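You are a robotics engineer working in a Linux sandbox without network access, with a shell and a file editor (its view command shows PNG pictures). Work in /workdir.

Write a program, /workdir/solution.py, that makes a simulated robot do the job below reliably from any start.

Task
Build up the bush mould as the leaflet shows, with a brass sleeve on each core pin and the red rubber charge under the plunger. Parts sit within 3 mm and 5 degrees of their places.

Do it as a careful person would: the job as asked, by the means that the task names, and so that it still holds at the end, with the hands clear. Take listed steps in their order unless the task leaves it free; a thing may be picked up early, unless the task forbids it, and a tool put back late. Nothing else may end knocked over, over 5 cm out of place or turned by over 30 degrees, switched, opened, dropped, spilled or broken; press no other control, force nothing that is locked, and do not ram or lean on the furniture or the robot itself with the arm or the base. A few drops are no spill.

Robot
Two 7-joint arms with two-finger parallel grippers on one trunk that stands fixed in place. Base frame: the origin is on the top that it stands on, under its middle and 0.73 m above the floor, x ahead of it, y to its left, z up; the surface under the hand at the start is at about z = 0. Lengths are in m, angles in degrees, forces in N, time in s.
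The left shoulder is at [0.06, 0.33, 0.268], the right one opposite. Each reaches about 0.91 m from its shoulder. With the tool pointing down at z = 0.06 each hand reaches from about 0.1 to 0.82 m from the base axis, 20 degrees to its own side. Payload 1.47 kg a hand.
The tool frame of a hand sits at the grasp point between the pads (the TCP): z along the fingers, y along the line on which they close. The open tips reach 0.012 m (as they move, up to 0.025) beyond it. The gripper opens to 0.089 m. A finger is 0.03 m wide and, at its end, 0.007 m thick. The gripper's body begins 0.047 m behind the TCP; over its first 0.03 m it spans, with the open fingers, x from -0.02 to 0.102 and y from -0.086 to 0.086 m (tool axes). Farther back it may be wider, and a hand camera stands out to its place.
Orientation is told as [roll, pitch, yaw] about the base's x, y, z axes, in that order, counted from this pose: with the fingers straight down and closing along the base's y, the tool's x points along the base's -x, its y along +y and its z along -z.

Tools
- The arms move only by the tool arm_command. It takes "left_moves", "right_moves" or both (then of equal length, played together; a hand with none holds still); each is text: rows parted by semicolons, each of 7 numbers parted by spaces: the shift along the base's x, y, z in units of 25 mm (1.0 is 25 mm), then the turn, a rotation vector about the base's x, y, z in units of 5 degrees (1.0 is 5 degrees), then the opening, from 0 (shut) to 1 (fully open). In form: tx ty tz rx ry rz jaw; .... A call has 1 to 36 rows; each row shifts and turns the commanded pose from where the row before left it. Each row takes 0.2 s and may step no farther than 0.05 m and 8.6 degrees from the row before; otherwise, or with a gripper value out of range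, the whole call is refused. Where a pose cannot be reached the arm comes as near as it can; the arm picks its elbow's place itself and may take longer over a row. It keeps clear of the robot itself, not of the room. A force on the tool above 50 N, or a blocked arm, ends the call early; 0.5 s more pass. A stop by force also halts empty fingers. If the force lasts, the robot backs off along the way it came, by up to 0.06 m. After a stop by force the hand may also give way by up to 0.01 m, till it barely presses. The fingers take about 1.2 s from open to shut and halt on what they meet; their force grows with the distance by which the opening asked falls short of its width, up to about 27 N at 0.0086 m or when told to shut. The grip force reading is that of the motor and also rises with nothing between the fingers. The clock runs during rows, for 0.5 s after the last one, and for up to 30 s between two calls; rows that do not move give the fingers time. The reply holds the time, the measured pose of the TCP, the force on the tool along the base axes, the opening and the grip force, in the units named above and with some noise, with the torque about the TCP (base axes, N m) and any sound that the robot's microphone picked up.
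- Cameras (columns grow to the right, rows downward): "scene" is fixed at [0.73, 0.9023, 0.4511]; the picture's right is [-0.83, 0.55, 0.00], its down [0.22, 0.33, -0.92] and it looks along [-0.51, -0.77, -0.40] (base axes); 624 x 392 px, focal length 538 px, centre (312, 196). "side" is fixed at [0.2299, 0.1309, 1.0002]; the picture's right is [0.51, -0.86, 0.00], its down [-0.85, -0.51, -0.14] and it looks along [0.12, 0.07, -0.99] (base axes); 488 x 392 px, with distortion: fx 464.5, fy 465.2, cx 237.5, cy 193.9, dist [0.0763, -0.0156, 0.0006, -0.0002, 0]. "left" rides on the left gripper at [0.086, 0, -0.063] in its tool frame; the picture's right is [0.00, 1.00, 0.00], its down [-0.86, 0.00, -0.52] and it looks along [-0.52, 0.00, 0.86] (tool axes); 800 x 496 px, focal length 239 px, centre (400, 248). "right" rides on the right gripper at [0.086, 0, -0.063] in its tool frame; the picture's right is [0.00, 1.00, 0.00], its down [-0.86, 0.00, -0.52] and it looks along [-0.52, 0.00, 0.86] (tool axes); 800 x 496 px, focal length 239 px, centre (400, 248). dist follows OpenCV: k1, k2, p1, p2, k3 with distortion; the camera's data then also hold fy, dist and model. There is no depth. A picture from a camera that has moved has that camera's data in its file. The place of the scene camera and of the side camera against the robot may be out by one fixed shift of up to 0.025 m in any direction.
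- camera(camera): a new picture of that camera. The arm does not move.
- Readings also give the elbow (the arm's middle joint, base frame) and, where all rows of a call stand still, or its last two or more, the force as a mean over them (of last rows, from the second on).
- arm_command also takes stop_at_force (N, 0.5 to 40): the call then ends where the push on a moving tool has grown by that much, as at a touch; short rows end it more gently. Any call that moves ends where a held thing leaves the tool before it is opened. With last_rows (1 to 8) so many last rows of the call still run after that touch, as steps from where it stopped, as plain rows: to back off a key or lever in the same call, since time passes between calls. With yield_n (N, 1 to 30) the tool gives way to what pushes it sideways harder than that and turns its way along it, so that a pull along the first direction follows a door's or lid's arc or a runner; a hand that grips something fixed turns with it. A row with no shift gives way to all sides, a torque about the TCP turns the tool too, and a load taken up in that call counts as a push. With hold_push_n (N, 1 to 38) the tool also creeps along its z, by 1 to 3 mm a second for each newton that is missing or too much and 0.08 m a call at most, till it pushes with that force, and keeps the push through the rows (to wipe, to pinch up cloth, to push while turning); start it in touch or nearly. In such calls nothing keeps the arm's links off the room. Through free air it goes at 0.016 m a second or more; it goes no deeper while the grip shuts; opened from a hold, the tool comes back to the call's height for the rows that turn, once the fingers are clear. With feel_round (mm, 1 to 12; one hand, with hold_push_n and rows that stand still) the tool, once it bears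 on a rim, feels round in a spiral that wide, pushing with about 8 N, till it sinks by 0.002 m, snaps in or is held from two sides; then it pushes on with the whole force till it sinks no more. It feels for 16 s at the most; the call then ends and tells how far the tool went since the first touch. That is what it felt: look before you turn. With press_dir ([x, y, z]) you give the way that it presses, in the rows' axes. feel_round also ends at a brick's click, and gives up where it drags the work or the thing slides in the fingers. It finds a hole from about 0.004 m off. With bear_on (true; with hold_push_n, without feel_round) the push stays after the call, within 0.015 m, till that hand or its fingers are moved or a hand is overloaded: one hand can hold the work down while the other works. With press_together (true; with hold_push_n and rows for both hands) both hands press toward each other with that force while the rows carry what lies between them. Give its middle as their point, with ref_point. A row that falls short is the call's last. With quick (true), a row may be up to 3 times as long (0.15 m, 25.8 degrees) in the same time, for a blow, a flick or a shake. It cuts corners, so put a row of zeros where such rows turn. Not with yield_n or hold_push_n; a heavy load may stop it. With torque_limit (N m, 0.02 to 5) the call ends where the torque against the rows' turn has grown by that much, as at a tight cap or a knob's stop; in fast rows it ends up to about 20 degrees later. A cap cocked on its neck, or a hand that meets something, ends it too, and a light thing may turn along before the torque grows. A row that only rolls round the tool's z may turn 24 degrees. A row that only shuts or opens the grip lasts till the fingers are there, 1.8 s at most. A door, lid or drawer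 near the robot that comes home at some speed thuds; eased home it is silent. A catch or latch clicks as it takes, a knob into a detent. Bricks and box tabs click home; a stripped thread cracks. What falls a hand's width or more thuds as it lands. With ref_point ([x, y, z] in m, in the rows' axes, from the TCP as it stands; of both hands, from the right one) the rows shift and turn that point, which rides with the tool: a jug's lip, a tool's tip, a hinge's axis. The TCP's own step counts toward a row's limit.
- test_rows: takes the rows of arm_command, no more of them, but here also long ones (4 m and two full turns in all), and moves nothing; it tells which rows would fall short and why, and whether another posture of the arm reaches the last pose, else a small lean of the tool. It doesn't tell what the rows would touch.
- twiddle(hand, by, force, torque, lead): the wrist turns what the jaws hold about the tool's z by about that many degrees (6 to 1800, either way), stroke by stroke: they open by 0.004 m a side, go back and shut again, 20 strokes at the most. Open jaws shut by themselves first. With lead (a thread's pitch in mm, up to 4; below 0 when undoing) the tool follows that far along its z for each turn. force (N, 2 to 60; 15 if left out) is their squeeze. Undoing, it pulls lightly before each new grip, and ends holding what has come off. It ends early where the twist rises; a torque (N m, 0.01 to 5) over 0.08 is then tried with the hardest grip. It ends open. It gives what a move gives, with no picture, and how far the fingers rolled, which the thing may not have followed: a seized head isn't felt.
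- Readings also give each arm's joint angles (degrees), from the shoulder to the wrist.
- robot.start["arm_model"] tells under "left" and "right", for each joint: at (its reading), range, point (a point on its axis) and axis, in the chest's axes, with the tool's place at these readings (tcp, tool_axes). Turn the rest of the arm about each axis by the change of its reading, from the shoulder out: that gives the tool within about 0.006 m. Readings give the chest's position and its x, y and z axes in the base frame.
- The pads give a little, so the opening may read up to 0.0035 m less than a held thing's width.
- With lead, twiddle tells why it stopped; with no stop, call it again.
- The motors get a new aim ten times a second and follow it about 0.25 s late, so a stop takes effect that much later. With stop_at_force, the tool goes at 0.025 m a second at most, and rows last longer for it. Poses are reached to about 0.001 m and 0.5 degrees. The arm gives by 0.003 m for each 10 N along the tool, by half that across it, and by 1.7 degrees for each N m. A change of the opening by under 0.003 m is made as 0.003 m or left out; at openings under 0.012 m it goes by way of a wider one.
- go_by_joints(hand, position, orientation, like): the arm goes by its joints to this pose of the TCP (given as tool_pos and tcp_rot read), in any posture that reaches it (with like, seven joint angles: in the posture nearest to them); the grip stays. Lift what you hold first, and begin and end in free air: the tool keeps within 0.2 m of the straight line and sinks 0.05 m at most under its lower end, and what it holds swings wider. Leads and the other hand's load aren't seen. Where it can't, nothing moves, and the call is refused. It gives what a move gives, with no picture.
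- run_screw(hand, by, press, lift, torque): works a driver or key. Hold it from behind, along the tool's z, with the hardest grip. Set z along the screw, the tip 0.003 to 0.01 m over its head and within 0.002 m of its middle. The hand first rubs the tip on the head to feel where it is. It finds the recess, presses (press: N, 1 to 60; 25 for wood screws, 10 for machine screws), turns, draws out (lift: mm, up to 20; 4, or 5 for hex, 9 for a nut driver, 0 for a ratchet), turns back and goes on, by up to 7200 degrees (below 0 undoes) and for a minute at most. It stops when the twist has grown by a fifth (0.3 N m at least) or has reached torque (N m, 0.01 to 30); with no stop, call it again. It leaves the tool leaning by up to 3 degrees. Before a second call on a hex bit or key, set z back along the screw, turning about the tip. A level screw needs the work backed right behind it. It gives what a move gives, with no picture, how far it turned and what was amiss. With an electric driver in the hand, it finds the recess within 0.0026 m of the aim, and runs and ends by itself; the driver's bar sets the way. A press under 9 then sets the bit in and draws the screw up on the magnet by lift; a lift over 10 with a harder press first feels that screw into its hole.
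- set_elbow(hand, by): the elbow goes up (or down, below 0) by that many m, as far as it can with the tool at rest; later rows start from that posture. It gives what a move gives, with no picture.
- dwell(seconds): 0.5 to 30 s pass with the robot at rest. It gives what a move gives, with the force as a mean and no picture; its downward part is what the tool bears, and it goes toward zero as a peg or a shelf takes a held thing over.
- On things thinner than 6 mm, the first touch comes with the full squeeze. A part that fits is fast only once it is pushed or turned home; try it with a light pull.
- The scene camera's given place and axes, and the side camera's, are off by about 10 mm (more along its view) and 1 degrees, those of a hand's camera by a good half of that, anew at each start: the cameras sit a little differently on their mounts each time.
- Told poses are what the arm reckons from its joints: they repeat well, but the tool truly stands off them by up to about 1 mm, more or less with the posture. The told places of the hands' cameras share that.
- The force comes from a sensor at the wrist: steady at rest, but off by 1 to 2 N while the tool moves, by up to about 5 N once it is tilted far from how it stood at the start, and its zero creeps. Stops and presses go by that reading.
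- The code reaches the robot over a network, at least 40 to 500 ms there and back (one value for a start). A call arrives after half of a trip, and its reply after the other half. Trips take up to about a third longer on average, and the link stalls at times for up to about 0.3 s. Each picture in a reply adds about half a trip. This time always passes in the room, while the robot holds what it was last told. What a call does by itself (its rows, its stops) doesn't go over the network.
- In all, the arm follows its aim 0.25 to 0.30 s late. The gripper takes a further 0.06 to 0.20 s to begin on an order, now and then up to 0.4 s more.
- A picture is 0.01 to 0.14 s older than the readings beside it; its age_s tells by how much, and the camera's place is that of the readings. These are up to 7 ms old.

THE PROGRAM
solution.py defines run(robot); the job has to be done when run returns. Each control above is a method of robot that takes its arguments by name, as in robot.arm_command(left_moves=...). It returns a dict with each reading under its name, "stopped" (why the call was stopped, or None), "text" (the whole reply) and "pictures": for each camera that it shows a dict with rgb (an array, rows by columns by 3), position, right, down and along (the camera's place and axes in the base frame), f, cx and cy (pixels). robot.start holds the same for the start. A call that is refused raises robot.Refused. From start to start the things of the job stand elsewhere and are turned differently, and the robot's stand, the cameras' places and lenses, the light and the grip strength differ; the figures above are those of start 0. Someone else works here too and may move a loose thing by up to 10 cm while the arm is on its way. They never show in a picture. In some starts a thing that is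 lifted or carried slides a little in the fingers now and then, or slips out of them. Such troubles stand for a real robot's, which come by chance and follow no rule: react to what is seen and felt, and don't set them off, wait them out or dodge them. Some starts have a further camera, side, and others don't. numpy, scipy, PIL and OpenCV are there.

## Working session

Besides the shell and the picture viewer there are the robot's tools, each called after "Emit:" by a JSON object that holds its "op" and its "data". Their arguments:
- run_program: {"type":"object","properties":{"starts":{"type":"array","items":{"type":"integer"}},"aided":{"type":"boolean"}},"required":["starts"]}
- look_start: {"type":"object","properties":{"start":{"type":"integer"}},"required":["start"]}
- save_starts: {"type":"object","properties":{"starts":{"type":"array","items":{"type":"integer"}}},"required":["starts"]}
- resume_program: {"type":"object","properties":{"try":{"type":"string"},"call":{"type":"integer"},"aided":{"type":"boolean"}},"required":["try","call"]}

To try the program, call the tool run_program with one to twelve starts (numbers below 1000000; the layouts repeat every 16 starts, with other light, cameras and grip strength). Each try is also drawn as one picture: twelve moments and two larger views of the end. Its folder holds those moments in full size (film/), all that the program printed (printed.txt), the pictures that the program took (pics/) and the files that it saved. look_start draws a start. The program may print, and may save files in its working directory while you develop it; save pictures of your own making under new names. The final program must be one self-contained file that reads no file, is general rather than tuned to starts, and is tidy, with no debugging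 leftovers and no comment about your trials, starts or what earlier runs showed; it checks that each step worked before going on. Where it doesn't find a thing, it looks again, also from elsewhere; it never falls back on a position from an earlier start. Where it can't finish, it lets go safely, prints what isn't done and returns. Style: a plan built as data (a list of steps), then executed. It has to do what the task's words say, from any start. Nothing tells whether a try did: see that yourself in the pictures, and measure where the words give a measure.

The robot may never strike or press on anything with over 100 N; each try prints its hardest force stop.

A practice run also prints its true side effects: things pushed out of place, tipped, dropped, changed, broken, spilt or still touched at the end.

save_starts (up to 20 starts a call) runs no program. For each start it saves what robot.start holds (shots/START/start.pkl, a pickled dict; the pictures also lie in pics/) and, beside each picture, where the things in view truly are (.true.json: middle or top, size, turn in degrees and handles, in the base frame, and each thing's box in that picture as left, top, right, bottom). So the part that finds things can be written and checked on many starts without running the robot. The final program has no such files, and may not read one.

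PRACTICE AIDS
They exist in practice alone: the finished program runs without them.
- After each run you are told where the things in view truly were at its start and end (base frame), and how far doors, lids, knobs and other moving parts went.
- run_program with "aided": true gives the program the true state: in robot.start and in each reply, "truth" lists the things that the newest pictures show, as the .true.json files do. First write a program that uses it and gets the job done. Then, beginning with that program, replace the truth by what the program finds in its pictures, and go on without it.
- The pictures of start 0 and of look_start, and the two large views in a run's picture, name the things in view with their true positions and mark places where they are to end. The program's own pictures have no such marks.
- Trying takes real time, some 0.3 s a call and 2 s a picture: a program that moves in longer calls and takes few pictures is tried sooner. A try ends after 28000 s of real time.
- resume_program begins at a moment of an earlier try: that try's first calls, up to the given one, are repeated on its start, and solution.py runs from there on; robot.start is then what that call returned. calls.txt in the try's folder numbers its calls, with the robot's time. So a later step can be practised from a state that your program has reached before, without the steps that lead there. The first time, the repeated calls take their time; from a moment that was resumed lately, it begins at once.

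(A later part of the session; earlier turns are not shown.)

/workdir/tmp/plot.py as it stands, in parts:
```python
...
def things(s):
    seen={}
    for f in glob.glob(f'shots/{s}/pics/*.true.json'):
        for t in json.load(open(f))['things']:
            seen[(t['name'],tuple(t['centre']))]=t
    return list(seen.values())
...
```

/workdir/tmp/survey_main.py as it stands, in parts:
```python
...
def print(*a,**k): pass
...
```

View /workdir/tmp/a.png

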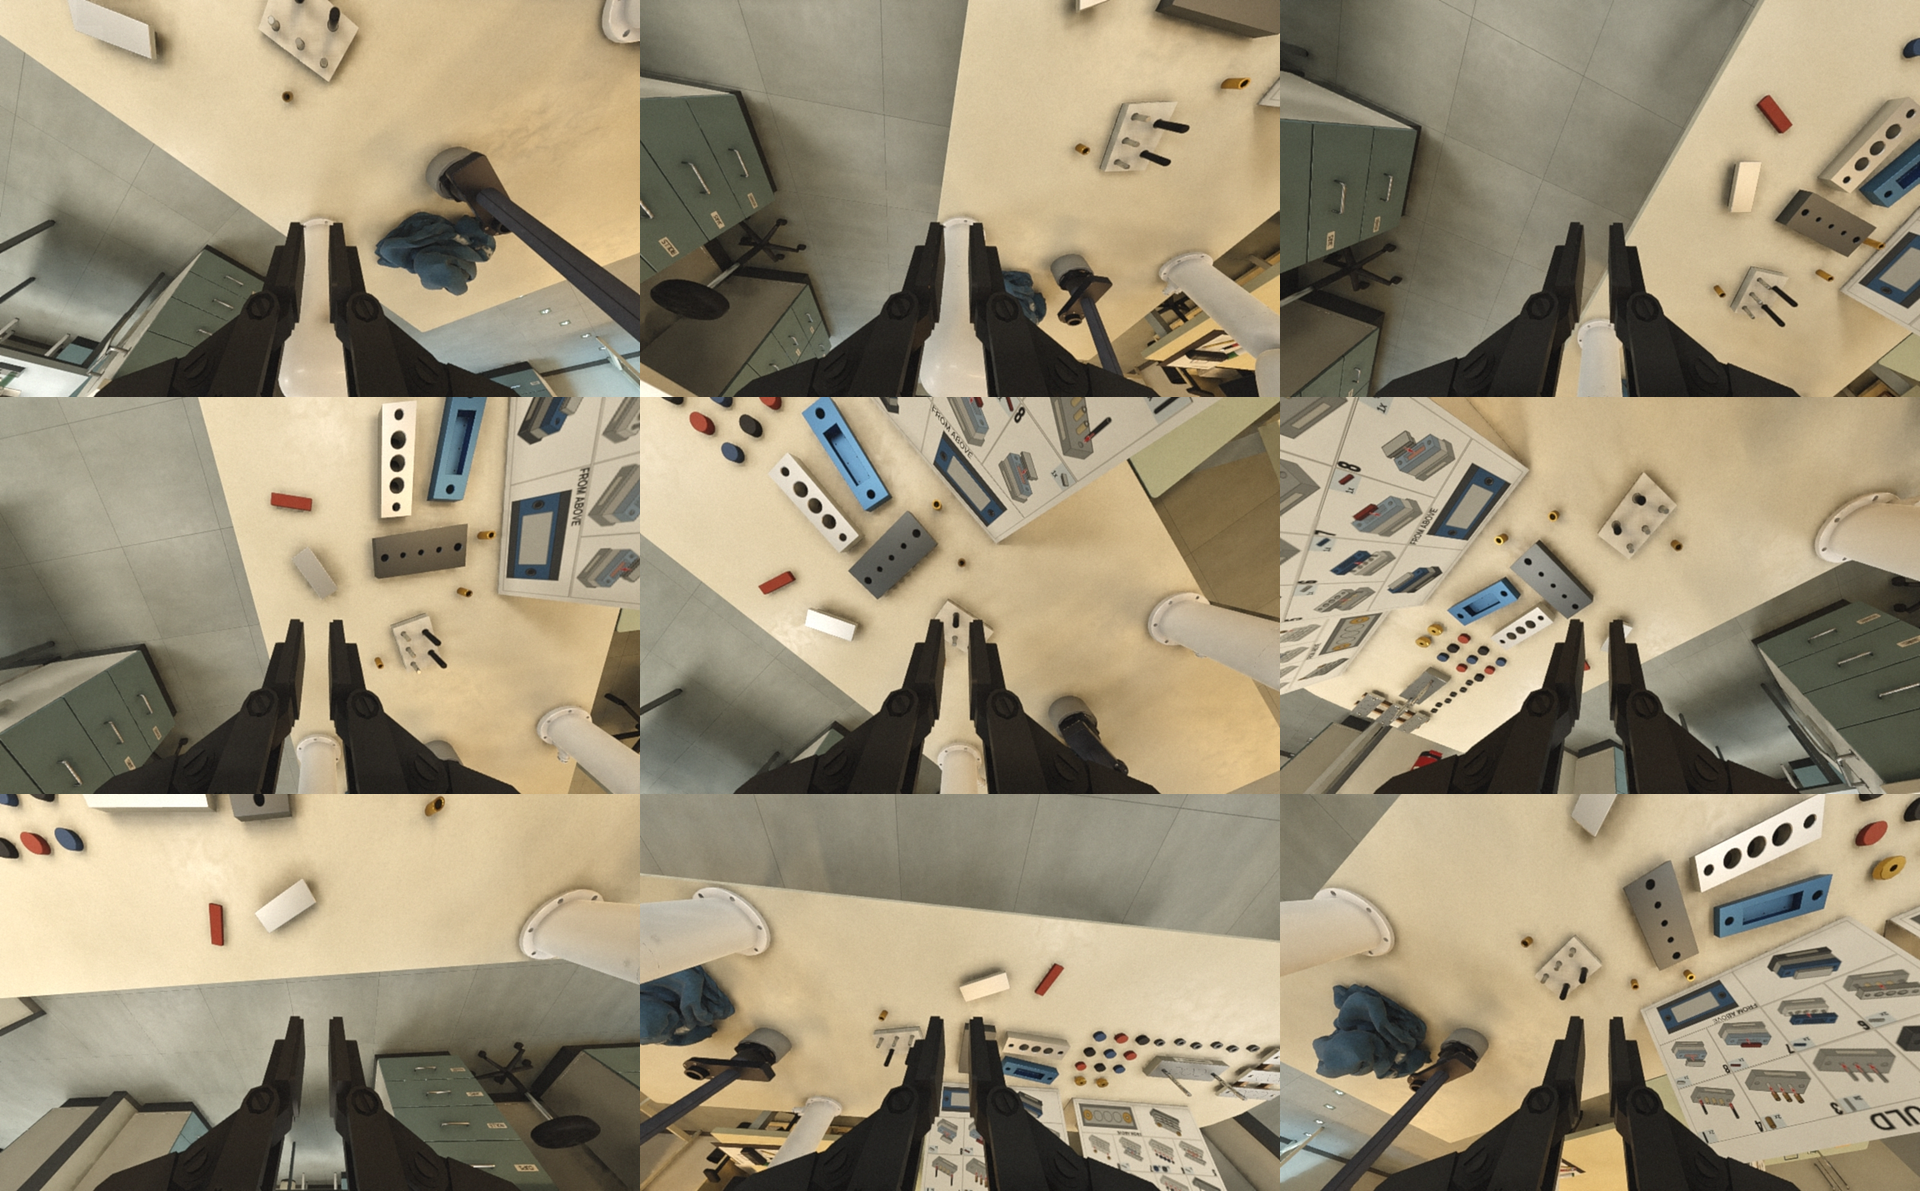

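```bash
cd /workdir; ls; ls src tmp runs; cat src/a_geometry.py; cat src/c_arm.py
```

```text
pics
runs
shots
solution.py
src
start0
tmp
runs:
002_start0
003_start0
004_start11
005_start16
005_start17
005_start18
005_start19
005_start20
005_start21
005_start22
005_start23
006_start24
006_start25
006_start26
006_start27
006_start28
006_start29
006_start30
006_start31

src:
a_geometry.py
c_arm.py

tmp:
a.png
b.png
cal0.py
explore_head.py
kin0.py
lay.png
leaf.png
m1.py
m2.py
m3.py
m4.py
plot.py
reach.py
scene0.png
scene1.png
survey_main.py
t1.py
tab.py
tab.txt
vis0.py
x0.pkl
"""Builds up the bush mould as its leaflet shows.

The hand cameras find the parts by their known outlines. Each part is looked at from close by, gripped,
measured again in the fingers, set in its place by feel and checked there before the next one is taken.
"""
import itertools
from dataclasses import dataclass, field

import cv2
import numpy as np
from scipy.spatial.transform import Rotation

# ---------------------------------------------------------------------------------------------------
# Poses: 4 x 4 matrices, lengths in metres, angles in degrees
# ---------------------------------------------------------------------------------------------------

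MM = 0.001
DOWN = np.diag([-1.0, 1.0, -1.0, 1.0])


def pose(x=0.0, y=0.0, z=0.0, yaw=0.0, pitch=0.0, roll=0.0):
    out = np.eye(4)
    out[:3, :3] = Rotation.from_euler("ZYX", [yaw, pitch, roll], degrees=True).as_matrix()
    out[:3, 3] = x, y, z
    return out


def twist(step):
    """The pose made of a shift and a rotation vector in radians."""
    out = np.eye(4)
    out[:3, :3] = Rotation.from_rotvec(step[3:]).as_matrix()
    out[:3, 3] = step[:3]
    return out


def inverse(frame):
    return np.linalg.inv(frame)


def apply(frame, points):
    return np.asarray(points) @ frame[:3, :3].T + frame[:3, 3]


def shifted(frame, x=0.0, y=0.0, z=0.0):
    out = frame.copy()
    out[:3, 3] += x, y, z
    return out


def heading(frame):
    return np.degrees(np.arctan2(frame[1, 0], frame[0, 0]))


def tilt(frame):
    return np.degrees(np.arccos(np.clip(frame[2, 2], -1, 1)))


def angle_between(a, b):
    return np.degrees(Rotation.from_matrix(a[:3, :3].T @ b[:3, :3]).magnitude())


def distance(a, b):
    return float(np.linalg.norm(a[:3, 3] - b[:3, 3]))


def wrap(angle, period=360.0):
    return (angle + period / 2) % period - period / 2


def unit(vectors):
    return vectors / (np.linalg.norm(vectors, axis=-1, keepdims=True) + 1e-12)


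def spaced(start, end, step):
    """Points along a segment, about a step apart, ends included."""
    count = max(2, int(np.linalg.norm(np.subtract(end, start)) / step) + 2)
    return np.linspace(start, end, count)


def corners(low, high):
    return np.array(list(itertools.product(*zip(low, high))))


def circle(x, y, z, radius, count):
    angles = np.arange(count) * 2 * np.pi / count
    return np.c_[x + radius * np.cos(angles), y + radius * np.sin(angles), np.full(count, z)]


class Setback(Exception):
    """Something didn't go as planned; the step may be tried again."""


# ---------------------------------------------------------------------------------------------------
# The arms
# ---------------------------------------------------------------------------------------------------

FULL_OPENING = 0.0887
ROW_SHIFT, ROW_TURN, ROWS_A_CALL = 0.025, 5.0, 36
JOINT_LOW = np.array([-165, -105, -165, 36, -120, 8, -166])
JOINT_HIGH = np.array([165, 105, 165, 179, 120, 165, 166])
FACING_IN = pose(yaw=180) @ DOWN


def tip_reach(opening):
    """How far the finger tips stand beyond the TCP; they swing on 55 mm links."""
    return -0.0297 + np.sqrt(0.055 ** 2 - (opening / 2 - 0.009) ** 2)


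def finger_boxes(opening):
    """Both fingers with their links, as boxes (low, high) in the tool frame."""
    tip, inner = tip_reach(opening), opening / 2
    outer = min(inner + 0.05, 0.087)
    one = [((-0.015, inner, tip - 0.012), (0.015, inner + 0.007, tip)),
           ((-0.015, inner, tip - 0.046), (0.015, inner + 0.014, tip - 0.012)),
           ((-0.014, inner, tip - 0.056), (0.014, inner + 0.026, tip - 0.040)),
           ((-0.014, inner, -0.090), (0.014, outer, tip - 0.056))]
    return one + [((lo[0], -hi[1], lo[2]), (hi[0], -lo[1], hi[2])) for lo, hi in one]


PALM_BOX = ((-0.028, -0.054, -0.090), (0.028, 0.054, -0.045))
HAND_BOXES = [PALM_BOX,
              ((-0.039, -0.055, -0.175), (0.039, 0.055, -0.085)),
              ((-0.058, -0.019, -0.125), (-0.025, 0.019, -0.073)),
              ((0.035, -0.016, -0.125), (0.108, 0.016, -0.056))]


class Arm:
    """One arm: its kinematics, its newest readings and its moves."""

    def __init__(self, robot, name):
        self.robot, self.name = robot, name
        model, chest = robot.start["arm_model"][name], np.array(robot.start["chest position"])
        self.model_angles = np.array(model["at"])
        self.points = np.array(model["point"]) + chest
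        self.axes = unit(np.array(model["axis"]))
        self.model_tool = np.eye(4)
        self.model_tool[:3, :3] = Rotation.from_matrix(np.array(model["tool_axes"]).T).as_matrix()
        self.model_tool[:3, 3] = np.array(model["tcp"]) + chest
        self.shoulder = self.points[0]
        self.side = np.sign(self.shoulder[1])
        self.jaw = 1.0
        self.read(robot.start)

    def read(self, reply):
        roll, pitch, yaw = reply[self.name + "_tcp_rot"]
        self.tool = pose(*reply[self.name + "_tool_pos"], yaw, pitch, roll) @ DOWN
        self.angles = np.array(reply[self.name + "_joint angles"])
        self.force = np.array(reply[self.name + "_ft_force"])
        self.opening = reply[self.name + "_gripper_width"]
        self.squeeze = reply[self.name + "_grasp_force"]
        log_reply(self, reply)  #DEV
        return reply["stopped"]

    def forward(self, angles):
        """Tool poses, joint points and joint axes for a batch of postures."""
        turns = np.radians(np.atleast_2d(angles) - self.model_angles)
        rotation, shift = np.tile(np.eye(3), (len(turns), 1, 1)), np.zeros((len(turns), 3))
        points, axes = [], []
        for point, axis, turn in zip(self.points, self.axes, turns.T):
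            points.append(rotation @ point + shift)
            axes.append(rotation @ axis)
            rotation = rotation @ Rotation.from_rotvec(turn[:, None] * axis).as_matrix()
            shift = points[-1] - rotation @ point
        tools = np.tile(np.eye(4), (len(turns), 1, 1))
        tools[:, :3, :3] = rotation @ self.model_tool[:3, :3]
        tools[:, :3, 3] = rotation @ self.model_tool[:3, 3] + shift
        return tools, np.stack(points, 1), np.stack(axes, 1)

    def postures(self, tools):
        """Elbow-up postures for a batch of tool poses, and which of them are within reach and limits."""
        tools = np.array(tools).reshape(-1, 4, 4)
        out = tools[:, :3, 3] - 0.25 * tools[:, :3, 2] - self.shoulder
        bearing = np.degrees(np.arctan2(out[:, 1], out[:, 0]))
        spin = wrap(np.degrees(np.arctan2(-tools[:, 0, 1], tools[:, 1, 1])) - bearing - 180)
        angles = np.tile([0.0, 0.0, 0.0, 130.0, 0.0, 55.0, 0.0], (len(tools), 1))
        angles[:, 0], angles[:, 6] = self.axes[0, 2] * bearing, -self.axes[0, 2] * spin
        moving = np.array([1, 1, 0, 1, 1, 1, 1])
        for _ in range(22):
            now, points, axes = self.forward(angles)
            turn = Rotation.from_matrix(tools[:, :3, :3] @ now[:, :3, :3].transpose(0, 2, 1)).as_rotvec()
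            error = np.c_[tools[:, :3, 3] - now[:, :3, 3], 0.3 * turn]
            if np.abs(error).max() < 1e-4:
                break
            rates = np.concatenate([np.cross(axes, now[:, None, :3, 3] - points), 0.3 * axes], 2) * moving[:, None]
            damped = rates.transpose(0, 2, 1) @ rates + 5e-5 * np.eye(6)
            step = (rates @ np.linalg.solve(damped, error[..., None]))[..., 0]
            angles += np.degrees(step * np.minimum(1, 0.4 / (np.abs(step).max(1, keepdims=True) + 1e-9)))
        angles[:, 6] = wrap(angles[:, 6])
        within = ((angles > JOINT_LOW) & (angles < JOINT_HIGH)).all(1)
        return angles, within & (np.linalg.norm(error, axis=1) < 0.5 * MM)

    def links(self, angles):
        """Balls (centres, radii) that cover the arm from its upper arm to its flange."""
        tools, points, _ = self.forward(angles)
        flange = tools[:, :3, 3] - 0.18 * tools[:, :3, 2]
        limbs = [(points[:, 1], points[:, 3], 0.075), (points[:, 3], points[:, 5], 0.068),
                 (points[:, 6] - 0.1 * tools[:, :3, 2], flange, 0.045)]
        shares = np.linspace(0, 1, 8)[1:]
        centres = [a + share * (b - a) for a, b, _ in limbs for share in shares]
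        return np.stack(centres, 1), np.repeat([limb[2] for limb in limbs], len(shares))

    def to_polar(self, tool):
        """A tool pose as bearing, radius, height, spin, pitch and roll about the shoulder."""
        x, y = tool[:2, 3] - self.shoulder[:2]
        bearing = np.degrees(np.arctan2(y, x))
        local = (pose(yaw=-bearing) @ tool @ inverse(FACING_IN))[:3, :3]
        return np.r_[bearing, np.hypot(x, y), tool[2, 3], Rotation.from_matrix(local).as_euler("ZYX", degrees=True)]

    def from_polar(self, bearing, radius, z, spin=0.0, pitch=0.0, roll=0.0):
        return pose(*self.shoulder[:2], yaw=bearing) @ pose(radius, 0, z, spin, pitch, roll) @ FACING_IN

    def rows(self, path):
        """The rows that lead from the present pose through the poses of a path."""
        rows, last = [], self.tool
        for tool in path:
            shift = (tool[:3, 3] - last[:3, 3]) / ROW_SHIFT
            turn = Rotation.from_matrix(tool[:3, :3] @ last[:3, :3].T).as_rotvec(degrees=True) / ROW_TURN
            count = int(max(np.linalg.norm(shift) / 1.9, np.linalg.norm(turn) / 1.65)) + 1
            rows += [" ".join(f"{value:.4f}" for value in [*shift / count, *turn / count, self.jaw])] * count
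            last = tool
        return rows

    def follow(self, path, **options):
        """Moves through the poses of a path; gives the reason if it was stopped."""
        rows = self.rows(path)
        for first in range(0, len(rows), ROWS_A_CALL):
            moves = {self.name + "_moves": ";".join(rows[first:first + ROWS_A_CALL])}
            stopped = self.read(self.robot.arm_command(**moves, **options))
            if stopped:
                return stopped
        return None

    def straight(self, goal, step=0.02, **options):
        """Moves along a straight line, by about a step each row."""
        turn = Rotation.from_matrix(goal[:3, :3] @ self.tool[:3, :3].T).as_rotvec()
        shift = goal[:3, 3] - self.tool[:3, 3]
        count = int(max(np.linalg.norm(shift) / step, np.degrees(np.linalg.norm(turn)) / 5)) + 1
        path = []
        for share in np.arange(1, count + 1) / count:
            tool = twist(np.r_[0, 0, 0, share * turn]) @ self.tool
            tool[:3, 3] = self.tool[:3, 3] + share * shift
            path.append(tool)
        return self.follow(path, **options)

    def by_joints(self, goal):
        """Goes to a pose in the elbow-up posture; tells whether the robot found a way."""
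        angles, _ = self.postures(goal)
        turn = Rotation.from_matrix((goal @ DOWN)[:3, :3]).as_euler("xyz", degrees=True)
        try:
            return not self.read(self.robot.go_by_joints(hand=self.name, position=goal[:3, 3].tolist(),
                                                         orientation=turn.tolist(), like=angles[0].tolist()))
        except self.robot.Refused:
            return False

    def set_opening(self, opening):
        self.jaw = float(np.clip(opening / FULL_OPENING, 0, 1))
        self.follow([self.tool])
```

```bash
cd /workdir; cat tmp/plot.py | head -60; echo ------; cat tmp/vis0.py; echo ------; cat tmp/cal0.py; echo -----; cat tmp/survey_main.py
```

```text
import json,pickle,glob,cv2,numpy as np
def things(s):
    seen={}
    for f in glob.glob(f'shots/{s}/pics/*.true.json'):
        for t in json.load(open(f))['things']:
            seen[(t['name'],tuple(t['centre']))]=t
    return list(seen.values())
if __name__=='__main__':
  col={'mould base':(40,40,40),'cavity plate':(160,160,160),'transfer pot':(200,80,0),'rubber charge':(0,0,220),'mould plunger':(0,160,0),'mould leaflet':(200,0,200),'pin block':(0,200,200),'brass sleeve':(0,140,255)}
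  S=450
  W=np.full((4*S,4*S+200,3),255,np.uint8)
  for s in range(16):
    im=np.full((S,S+50,3),255,np.uint8)
    P=lambda x,y:(int((0.72-y)*400),int((0.95-x)*400))
    for g in np.arange(-0.5,1,0.1):
        cv2.line(im,P(g,-1),P(g,1),(235,235,235));cv2.line(im,P(-1,g),P(1,g),(235,235,235))
    for y in (.33,-.33,0): cv2.circle(im,P(.06 if y else 0,y),26 if y else 18,(0,0,0))
    d=pickle.load(open(f'shots/{s}/start.pkl','rb'))
    for h in('left','right'): cv2.drawMarker(im,P(*d[h+'_tool_pos'][:2]),(0,0,0))
    for t in things(s):
        a=np.radians(t['yaw']);R=np.array([[np.cos(a),-np.sin(a)],[np.sin(a),np.cos(a)]])
        c=np.array([[1,1],[1,-1],[-1,-1],[-1,1]])*np.array(t['size'][:2])/2@R.T+t['centre'][:2]
        cv2.polylines(im,[np.array([P(*p) for p in c])],True,col.get(t['name'],(0,0,0)),2)
    cv2.putText(im,str(s),(5,25),0,1,(0,0,0),2)
    W[s//4*S:s//4*S+S,s%4*(S+50):(s%4+1)*(S+50)]=im
  cv2.imwrite('tmp/lay.png',W)
------
import numpy as np, cv2
from scipy.spatial.transform import Rotation as Rot
def rz(d): return Rot.from_euler('z',d,degrees=True).as_matrix()
def rv(v): return Rot.from_rotvec(v).as_matrix()
class V:
    def __init__(s,pic):
        s.p0=np.array(pic['position']);s.R0=Rot.from_matrix(np.c_[pic['right'],pic['down'],pic['along']]).as_matrix()
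        s.f=pic['f'];s.c=np.array([pic['cx'],pic['cy']])-.5;s.rgb=pic['rgb']
        s.im=cv2.GaussianBlur(np.log(pic['rgb'].astype(np.float32)+25),(0,0),.7)
    def pose(s,cal): return s.p0+s.R0@cal[:3],s.R0@rv(cal[3:6])
    def proj(s,P,cal):
        p,R=s.pose(cal);X=(P-p)@R;return X[...,:2]/X[...,2:]*s.f+s.c
    def ortho(s,cal,c,yaw,z,w,h,res=1e-4*2):
        u,v=np.meshgrid(np.arange(-w/2,w/2,res),np.arange(-h/2,h/2,res))
        P=np.stack([u,v,0*u],-1)@rz(yaw).T+[c[0],c[1],z]
        q=s.proj(P,cal).astype(np.float32)
        return cv2.remap(s.rgb,q[...,0],q[...,1],cv2.INTER_CUBIC)
def rect(l,w,z,step=.004):
    P=[];T=[]
    for sg in(1,-1):
        for x in np.arange(-l/2+step/2,l/2,step):P.append([x,sg*w/2,z]);T.append([1,0,0])
        for y in np.arange(-w/2+step/2,w/2,step):P.append([sg*l/2,y,z]);T.append([0,1,0])
    return np.array(P),np.array(T,float)
def search(v,q,n,L):
    d=np.arange(-L,L+.01,.5);t=np.c_[-n[:,1],n[:,0]]
    pr=0
    for o in(-1.5,0,1.5):
        g=(q[:,None]+d[None,:,None]*n[:,None]+o*t[:,None]).astype(np.float32)
        pr=pr+cv2.remap(v.im,g[...,0],g[...,1],cv2.INTER_LINEAR)/3
    g=np.linalg.norm(pr[:,2:]-pr[:,:-2],axis=2)
    k=np.clip(np.argmax(g*np.exp(-.5*(d[1:-1]/L)**2*2),1),1,g.shape[1]-2);i=np.arange(len(q))
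    a,b,c=g[i,k-1],g[i,k],g[i,k+1]
    return d[1:-1][k]+.5*np.clip(.5*(a-c)/np.minimum(a-2*b+c,-1e-6),-1,1),b
------
import sys; sys.path.insert(0,'tmp')
from vis0 import *
import pickle
from scipy.optimize import least_squares
np.set_printoptions(precision=4,suppress=True,linewidth=160)
S=pickle.load(open('runs/003_start0/shots.pkl','rb'))
Vs=[V(s[2]) if s[1]=='left' else None for s in S]
obj={'base':([.283,.317,66],.17,.08,.028,range(8)),'pot':([.587,.29,-134],.17,.054,.024,[8,9,10,11,12]),'plate':([.423,.28,-136],.17,.054,.026,[3,9,15,20,21]),'plunger':([.399,.461,-176],.104,.042,.027,[8,9,13,14])}
x=np.r_[np.zeros(6),np.concatenate([o[0] for o in obj.values()])]
def pts(x,k,P): a=x[6+3*k:9+3*k];return P@rz(a[2]).T+[a[0],a[1],0]
for L in(14,10,8,6,4,3,2,2):
    M=[]
    for k,(nm,o) in enumerate(obj.items()):
        if L>8 and k>1: continue
        P,T=rect(*o[1:4])
        for i in o[4]:
            v=Vs[i];q=v.proj(pts(x,k,P),x);t=v.proj(pts(x,k,P+T*1e-3),x)-q;t/=np.linalg.norm(t,axis=1)[:,None];n=np.c_[-t[:,1],t[:,0]]
            ok=(q[:,0]>10)&(q[:,0]<790)&(q[:,1]>10)&((q[:,1]<262)|((q[:,1]<380)&(abs(q[:,0]-405)<70)&(i<17)))
            if ok.sum()<3: continue
            d,g=search(v,q[ok],n[ok],L);good=g>.05
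            M.append((k,v,P[ok][good],n[ok][good],(q[ok]+d[:,None]*n[ok])[good],i))
    f=lambda x:np.concatenate([((v.proj(pts(x,k,P),x)-tg)*n).sum(1) for k,v,P,n,tg,i in M])
    r=least_squares(f,x,loss='cauchy',f_scale=L/5,x_scale=np.r_[[.001]*3,[.005]*3,[.001,.001,.3]*4]);x=r.x
print(x[:3]*1000,np.degrees(x[3:6]),x[6:].reshape(-1,3),np.median(abs(r.fun)))
for k,v,P,n,tg,i in M: print(k,i,len(P),np.median(abs(((v.proj(pts(x,k,P),x)-tg)*n).sum(1))).round(2),end=' | ')
pickle.dump(x,open('tmp/x0.pkl','wb'))
ims=[]
def grid(im):
    im=im.copy();h,w=im.shape[:2]
    for a in range(-90,91,10):
        u=int(w/2+a*5);cv2.line(im,(u,0),(u,8),(255,0,0));cv2.putText(im,str(a),(u-8,20),0,.35,(255,0,0))
    for a in range(-40,41,10):
        u=int(h/2+a*5);cv2.line(im,(0,u),(8,u),(255,0,0))
    return im
for k,i,z in[(0,3,.028),(0,1,.028),(1,10,.024),(1,11,.024),(2,9,.026),(2,20,.026)]:
    a=x[6+3*k:9+3*k];ims.append(grid(Vs[i].ortho(x,a,a[2],z,.19,.09)))
ims=[(255*(im/255.)**.7).astype(np.uint8) for im in ims]
cv2.imwrite('tmp/a.png',np.vstack([np.hstack(ims[i:i+2]) for i in(0,2,4)])[...,::-1])
-----
import pickle
def print(*a,**k): pass
def log_reply(arm,r): pass
def run(robot):
    L,R=Arm(robot,'left'),Arm(robot,'right');shots=[]
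    for a in (R,L):
        a.jaw=.15
        a.straight(shifted(a.tool,z=.38-a.tool[2,3]))
    print(R.by_joints(R.from_polar(-15,.26,.40)))
    P=[(-45,.27,.33,0,0),(10,.27,.33,0,0),(25,.45,.33,0,-15),(-10,.52,.33,0,-15),(-42,.55,.33,0,-15),(-40,.48,.33,-90,0),(-5,.45,.33,-90,0),(5,.45,.33,90,0),(-30,.48,.33,90,0)]
    for i,p in enumerate(P):
        T=L.from_polar(*p)
        if i==0: print(L.by_joints(T))
        else:
            a=L.to_polar(L.tool);b=L.to_polar(T)
            n=int(max(abs(a-b)[[0,3,4]].sum()/7.5,abs(a-b)[1]/.04,abs(a-b)[0]/4.5))+1
            print(L.follow([L.from_polar(*v) for v in np.linspace(a,b,n+1)[1:]]),end=' ')
        print(round(distance(L.tool,T)*1000,1),L.angles,L.postures(T)[0].round())
        r=robot.camera(camera='left');shots.append(dict(pic=r['pictures']['left'],tool=L.tool,opening=L.opening,truth=r.get('truth')))
    pickle.dump(shots,open('survey.pkl','wb'))
```

```bash
cd /workdir; cat > tmp/sv.py <<'E'
import pickle,glob,sys,numpy as np,cv2
def survey(l): return pickle.load(open(glob.glob(f'/workdir/runs/00[56]_start{l+16}/survey.pkl')[0],'rb'))
if __name__=='__main__':
    S=survey(int(sys.argv[1]))
    ims=[cv2.resize(s['pic']['rgb'],(600,372),interpolation=cv2.INTER_AREA) for s in S]
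    cv2.imwrite('tmp/a.png',np.vstack([np.hstack(ims[i:i+3]) for i in (0,3,6)])[...,::-1])
    print({k:v for k,v in S[0]['pic'].items() if k!='rgb'})
E
python tmp/sv.py 0; python -c "
import sys;sys.path.insert(0,'tmp')
from plot import things
for t in things(0): print(t)"
```

```text
{'position': array([0.3116, 0.0785, 0.3929]), 'right': array([-0.7073, -0.7069, -0.0014]), 'down': array([-0.6053,  0.6045,  0.5179]), 'along': array([-0.3652,  0.3671, -0.8555]), 'f': 238.8, 'cx': 400.0, 'cy': 248.0, 'age_s': 0.037}
{'name': 'mould base', 'centre': [0.283, 0.317, 0.014], 'size': [0.17, 0.08, 0.028], 'yaw': 66.0, 'tilt': 0, 'foot_top_z': [0.0, 0.028], 'box': [237, 0, 378, 124]}
{'name': 'core pin', 'centre': [0.287, 0.056, 0.026], 'size': [0.01, 0.01, 0.043], 'yaw': 120.0, 'tilt': 0, 'foot_top_z': [0.004, 0.047], 'box': [94, 61, 126, 74]}
{'name': 'core pin', 'centre': [0.251, 0.035, 0.026], 'size': [0.01, 0.01, 0.043], 'yaw': 120.0, 'tilt': 0, 'foot_top_z': [0.004, 0.047], 'box': [57, 23, 94, 40]}
{'name': 'core pin', 'centre': [0.214, 0.014, 0.026], 'size': [0.01, 0.01, 0.043], 'yaw': 120.0, 'tilt': 0, 'foot_top_z': [0.004, 0.047]}
{'name': 'guide pin', 'centre': [0.298, 0.009, 0.036], 'size': [0.014, 0.014, 0.064], 'yaw': 120.0, 'tilt': 0, 'foot_top_z': [0.004, 0.068], 'box': [41, 68, 99, 85]}
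{'name': 'guide pin', 'centre': [0.249, -0.019, 0.036], 'size': [0.014, 0.014, 0.064], 'yaw': 120.0, 'tilt': 0, 'foot_top_z': [0.004, 0.068], 'box': [0, 16, 54, 40]}
{'name': 'brass sleeve', 'centre': [0.433, 0.223, 0.013], 'size': [0.016, 0.016, 0.025], 'yaw': 47.0, 'tilt': 0, 'foot_top_z': [0.0, 0.025], 'box': [264, 169, 280, 182]}
{'name': 'brass sleeve', 'centre': [0.104, 0.004, 0.013], 'size': [0.016, 0.016, 0.025], 'yaw': -117.0, 'tilt': 0, 'foot_top_z': [0.0, 0.025]}
{'name': 'brass sleeve', 'centre': [0.299, 0.124, 0.013], 'size': [0.016, 0.016, 0.025], 'yaw': -163.0, 'tilt': 0, 'foot_top_z': [0.0, 0.025], 'box': [164, 72, 190, 87]}
{'name': 'cavity plate', 'centre': [0.463, 0.334, 0.013], 'size': [0.17, 0.054, 0.026], 'yaw': -135.0, 'tilt': 0, 'foot_top_z': [0.0, 0.026], 'box': [286, 143, 385, 236]}
{'name': 'transfer pot', 'centre': [0.587, 0.29, 0.012], 'size': [0.17, 0.054, 0.024], 'yaw': -134.0, 'tilt': 0, 'foot_top_z': [0.0, 0.024], 'box': [279, 214, 366, 285]}
{'name': 'rubber charge', 'centre': [0.485, 0.152, 0.006], 'size': [0.078, 0.022, 0.011], 'yaw': -135.0, 'tilt': 0, 'foot_top_z': [0.0, 0.011], 'box': [219, 184, 266, 221]}
{'name': 'mould plunger', 'centre': [0.399, 0.461, 0.014], 'size': [0.104, 0.042, 0.027], 'yaw': -176.0, 'tilt': 0, 'foot_top_z': [0.0, 0.027], 'box': [396, 118, 425, 189]}
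{'name': 'mould leaflet', 'centre': [0.564, -0.027, 0.133], 'size': [0.42, 0.193, 0.265], 'yaw': -138.0, 'tilt': 0, 'foot_top_z': [0.0, 0.265], 'box': [0, 115, 284, 432]}
{'name': 'pin block', 'centre': [0.262, 0.015, 0.009], 'size': [0.125, 0.08, 0.018], 'yaw': -150.0, 'tilt': 0, 'foot_top_z': [0.0, 0.018], 'box': [9, 0, 154, 110]}
{'name': 'rubber puck', 'centre': [0.548, 0.513, 0.006], 'size': [0.029, 0.029, 0.012], 'yaw': 135.0, 'tilt': 0, 'foot_top_z': [0.0, 0.013], 'box': [428, 226, 443, 242]}
```

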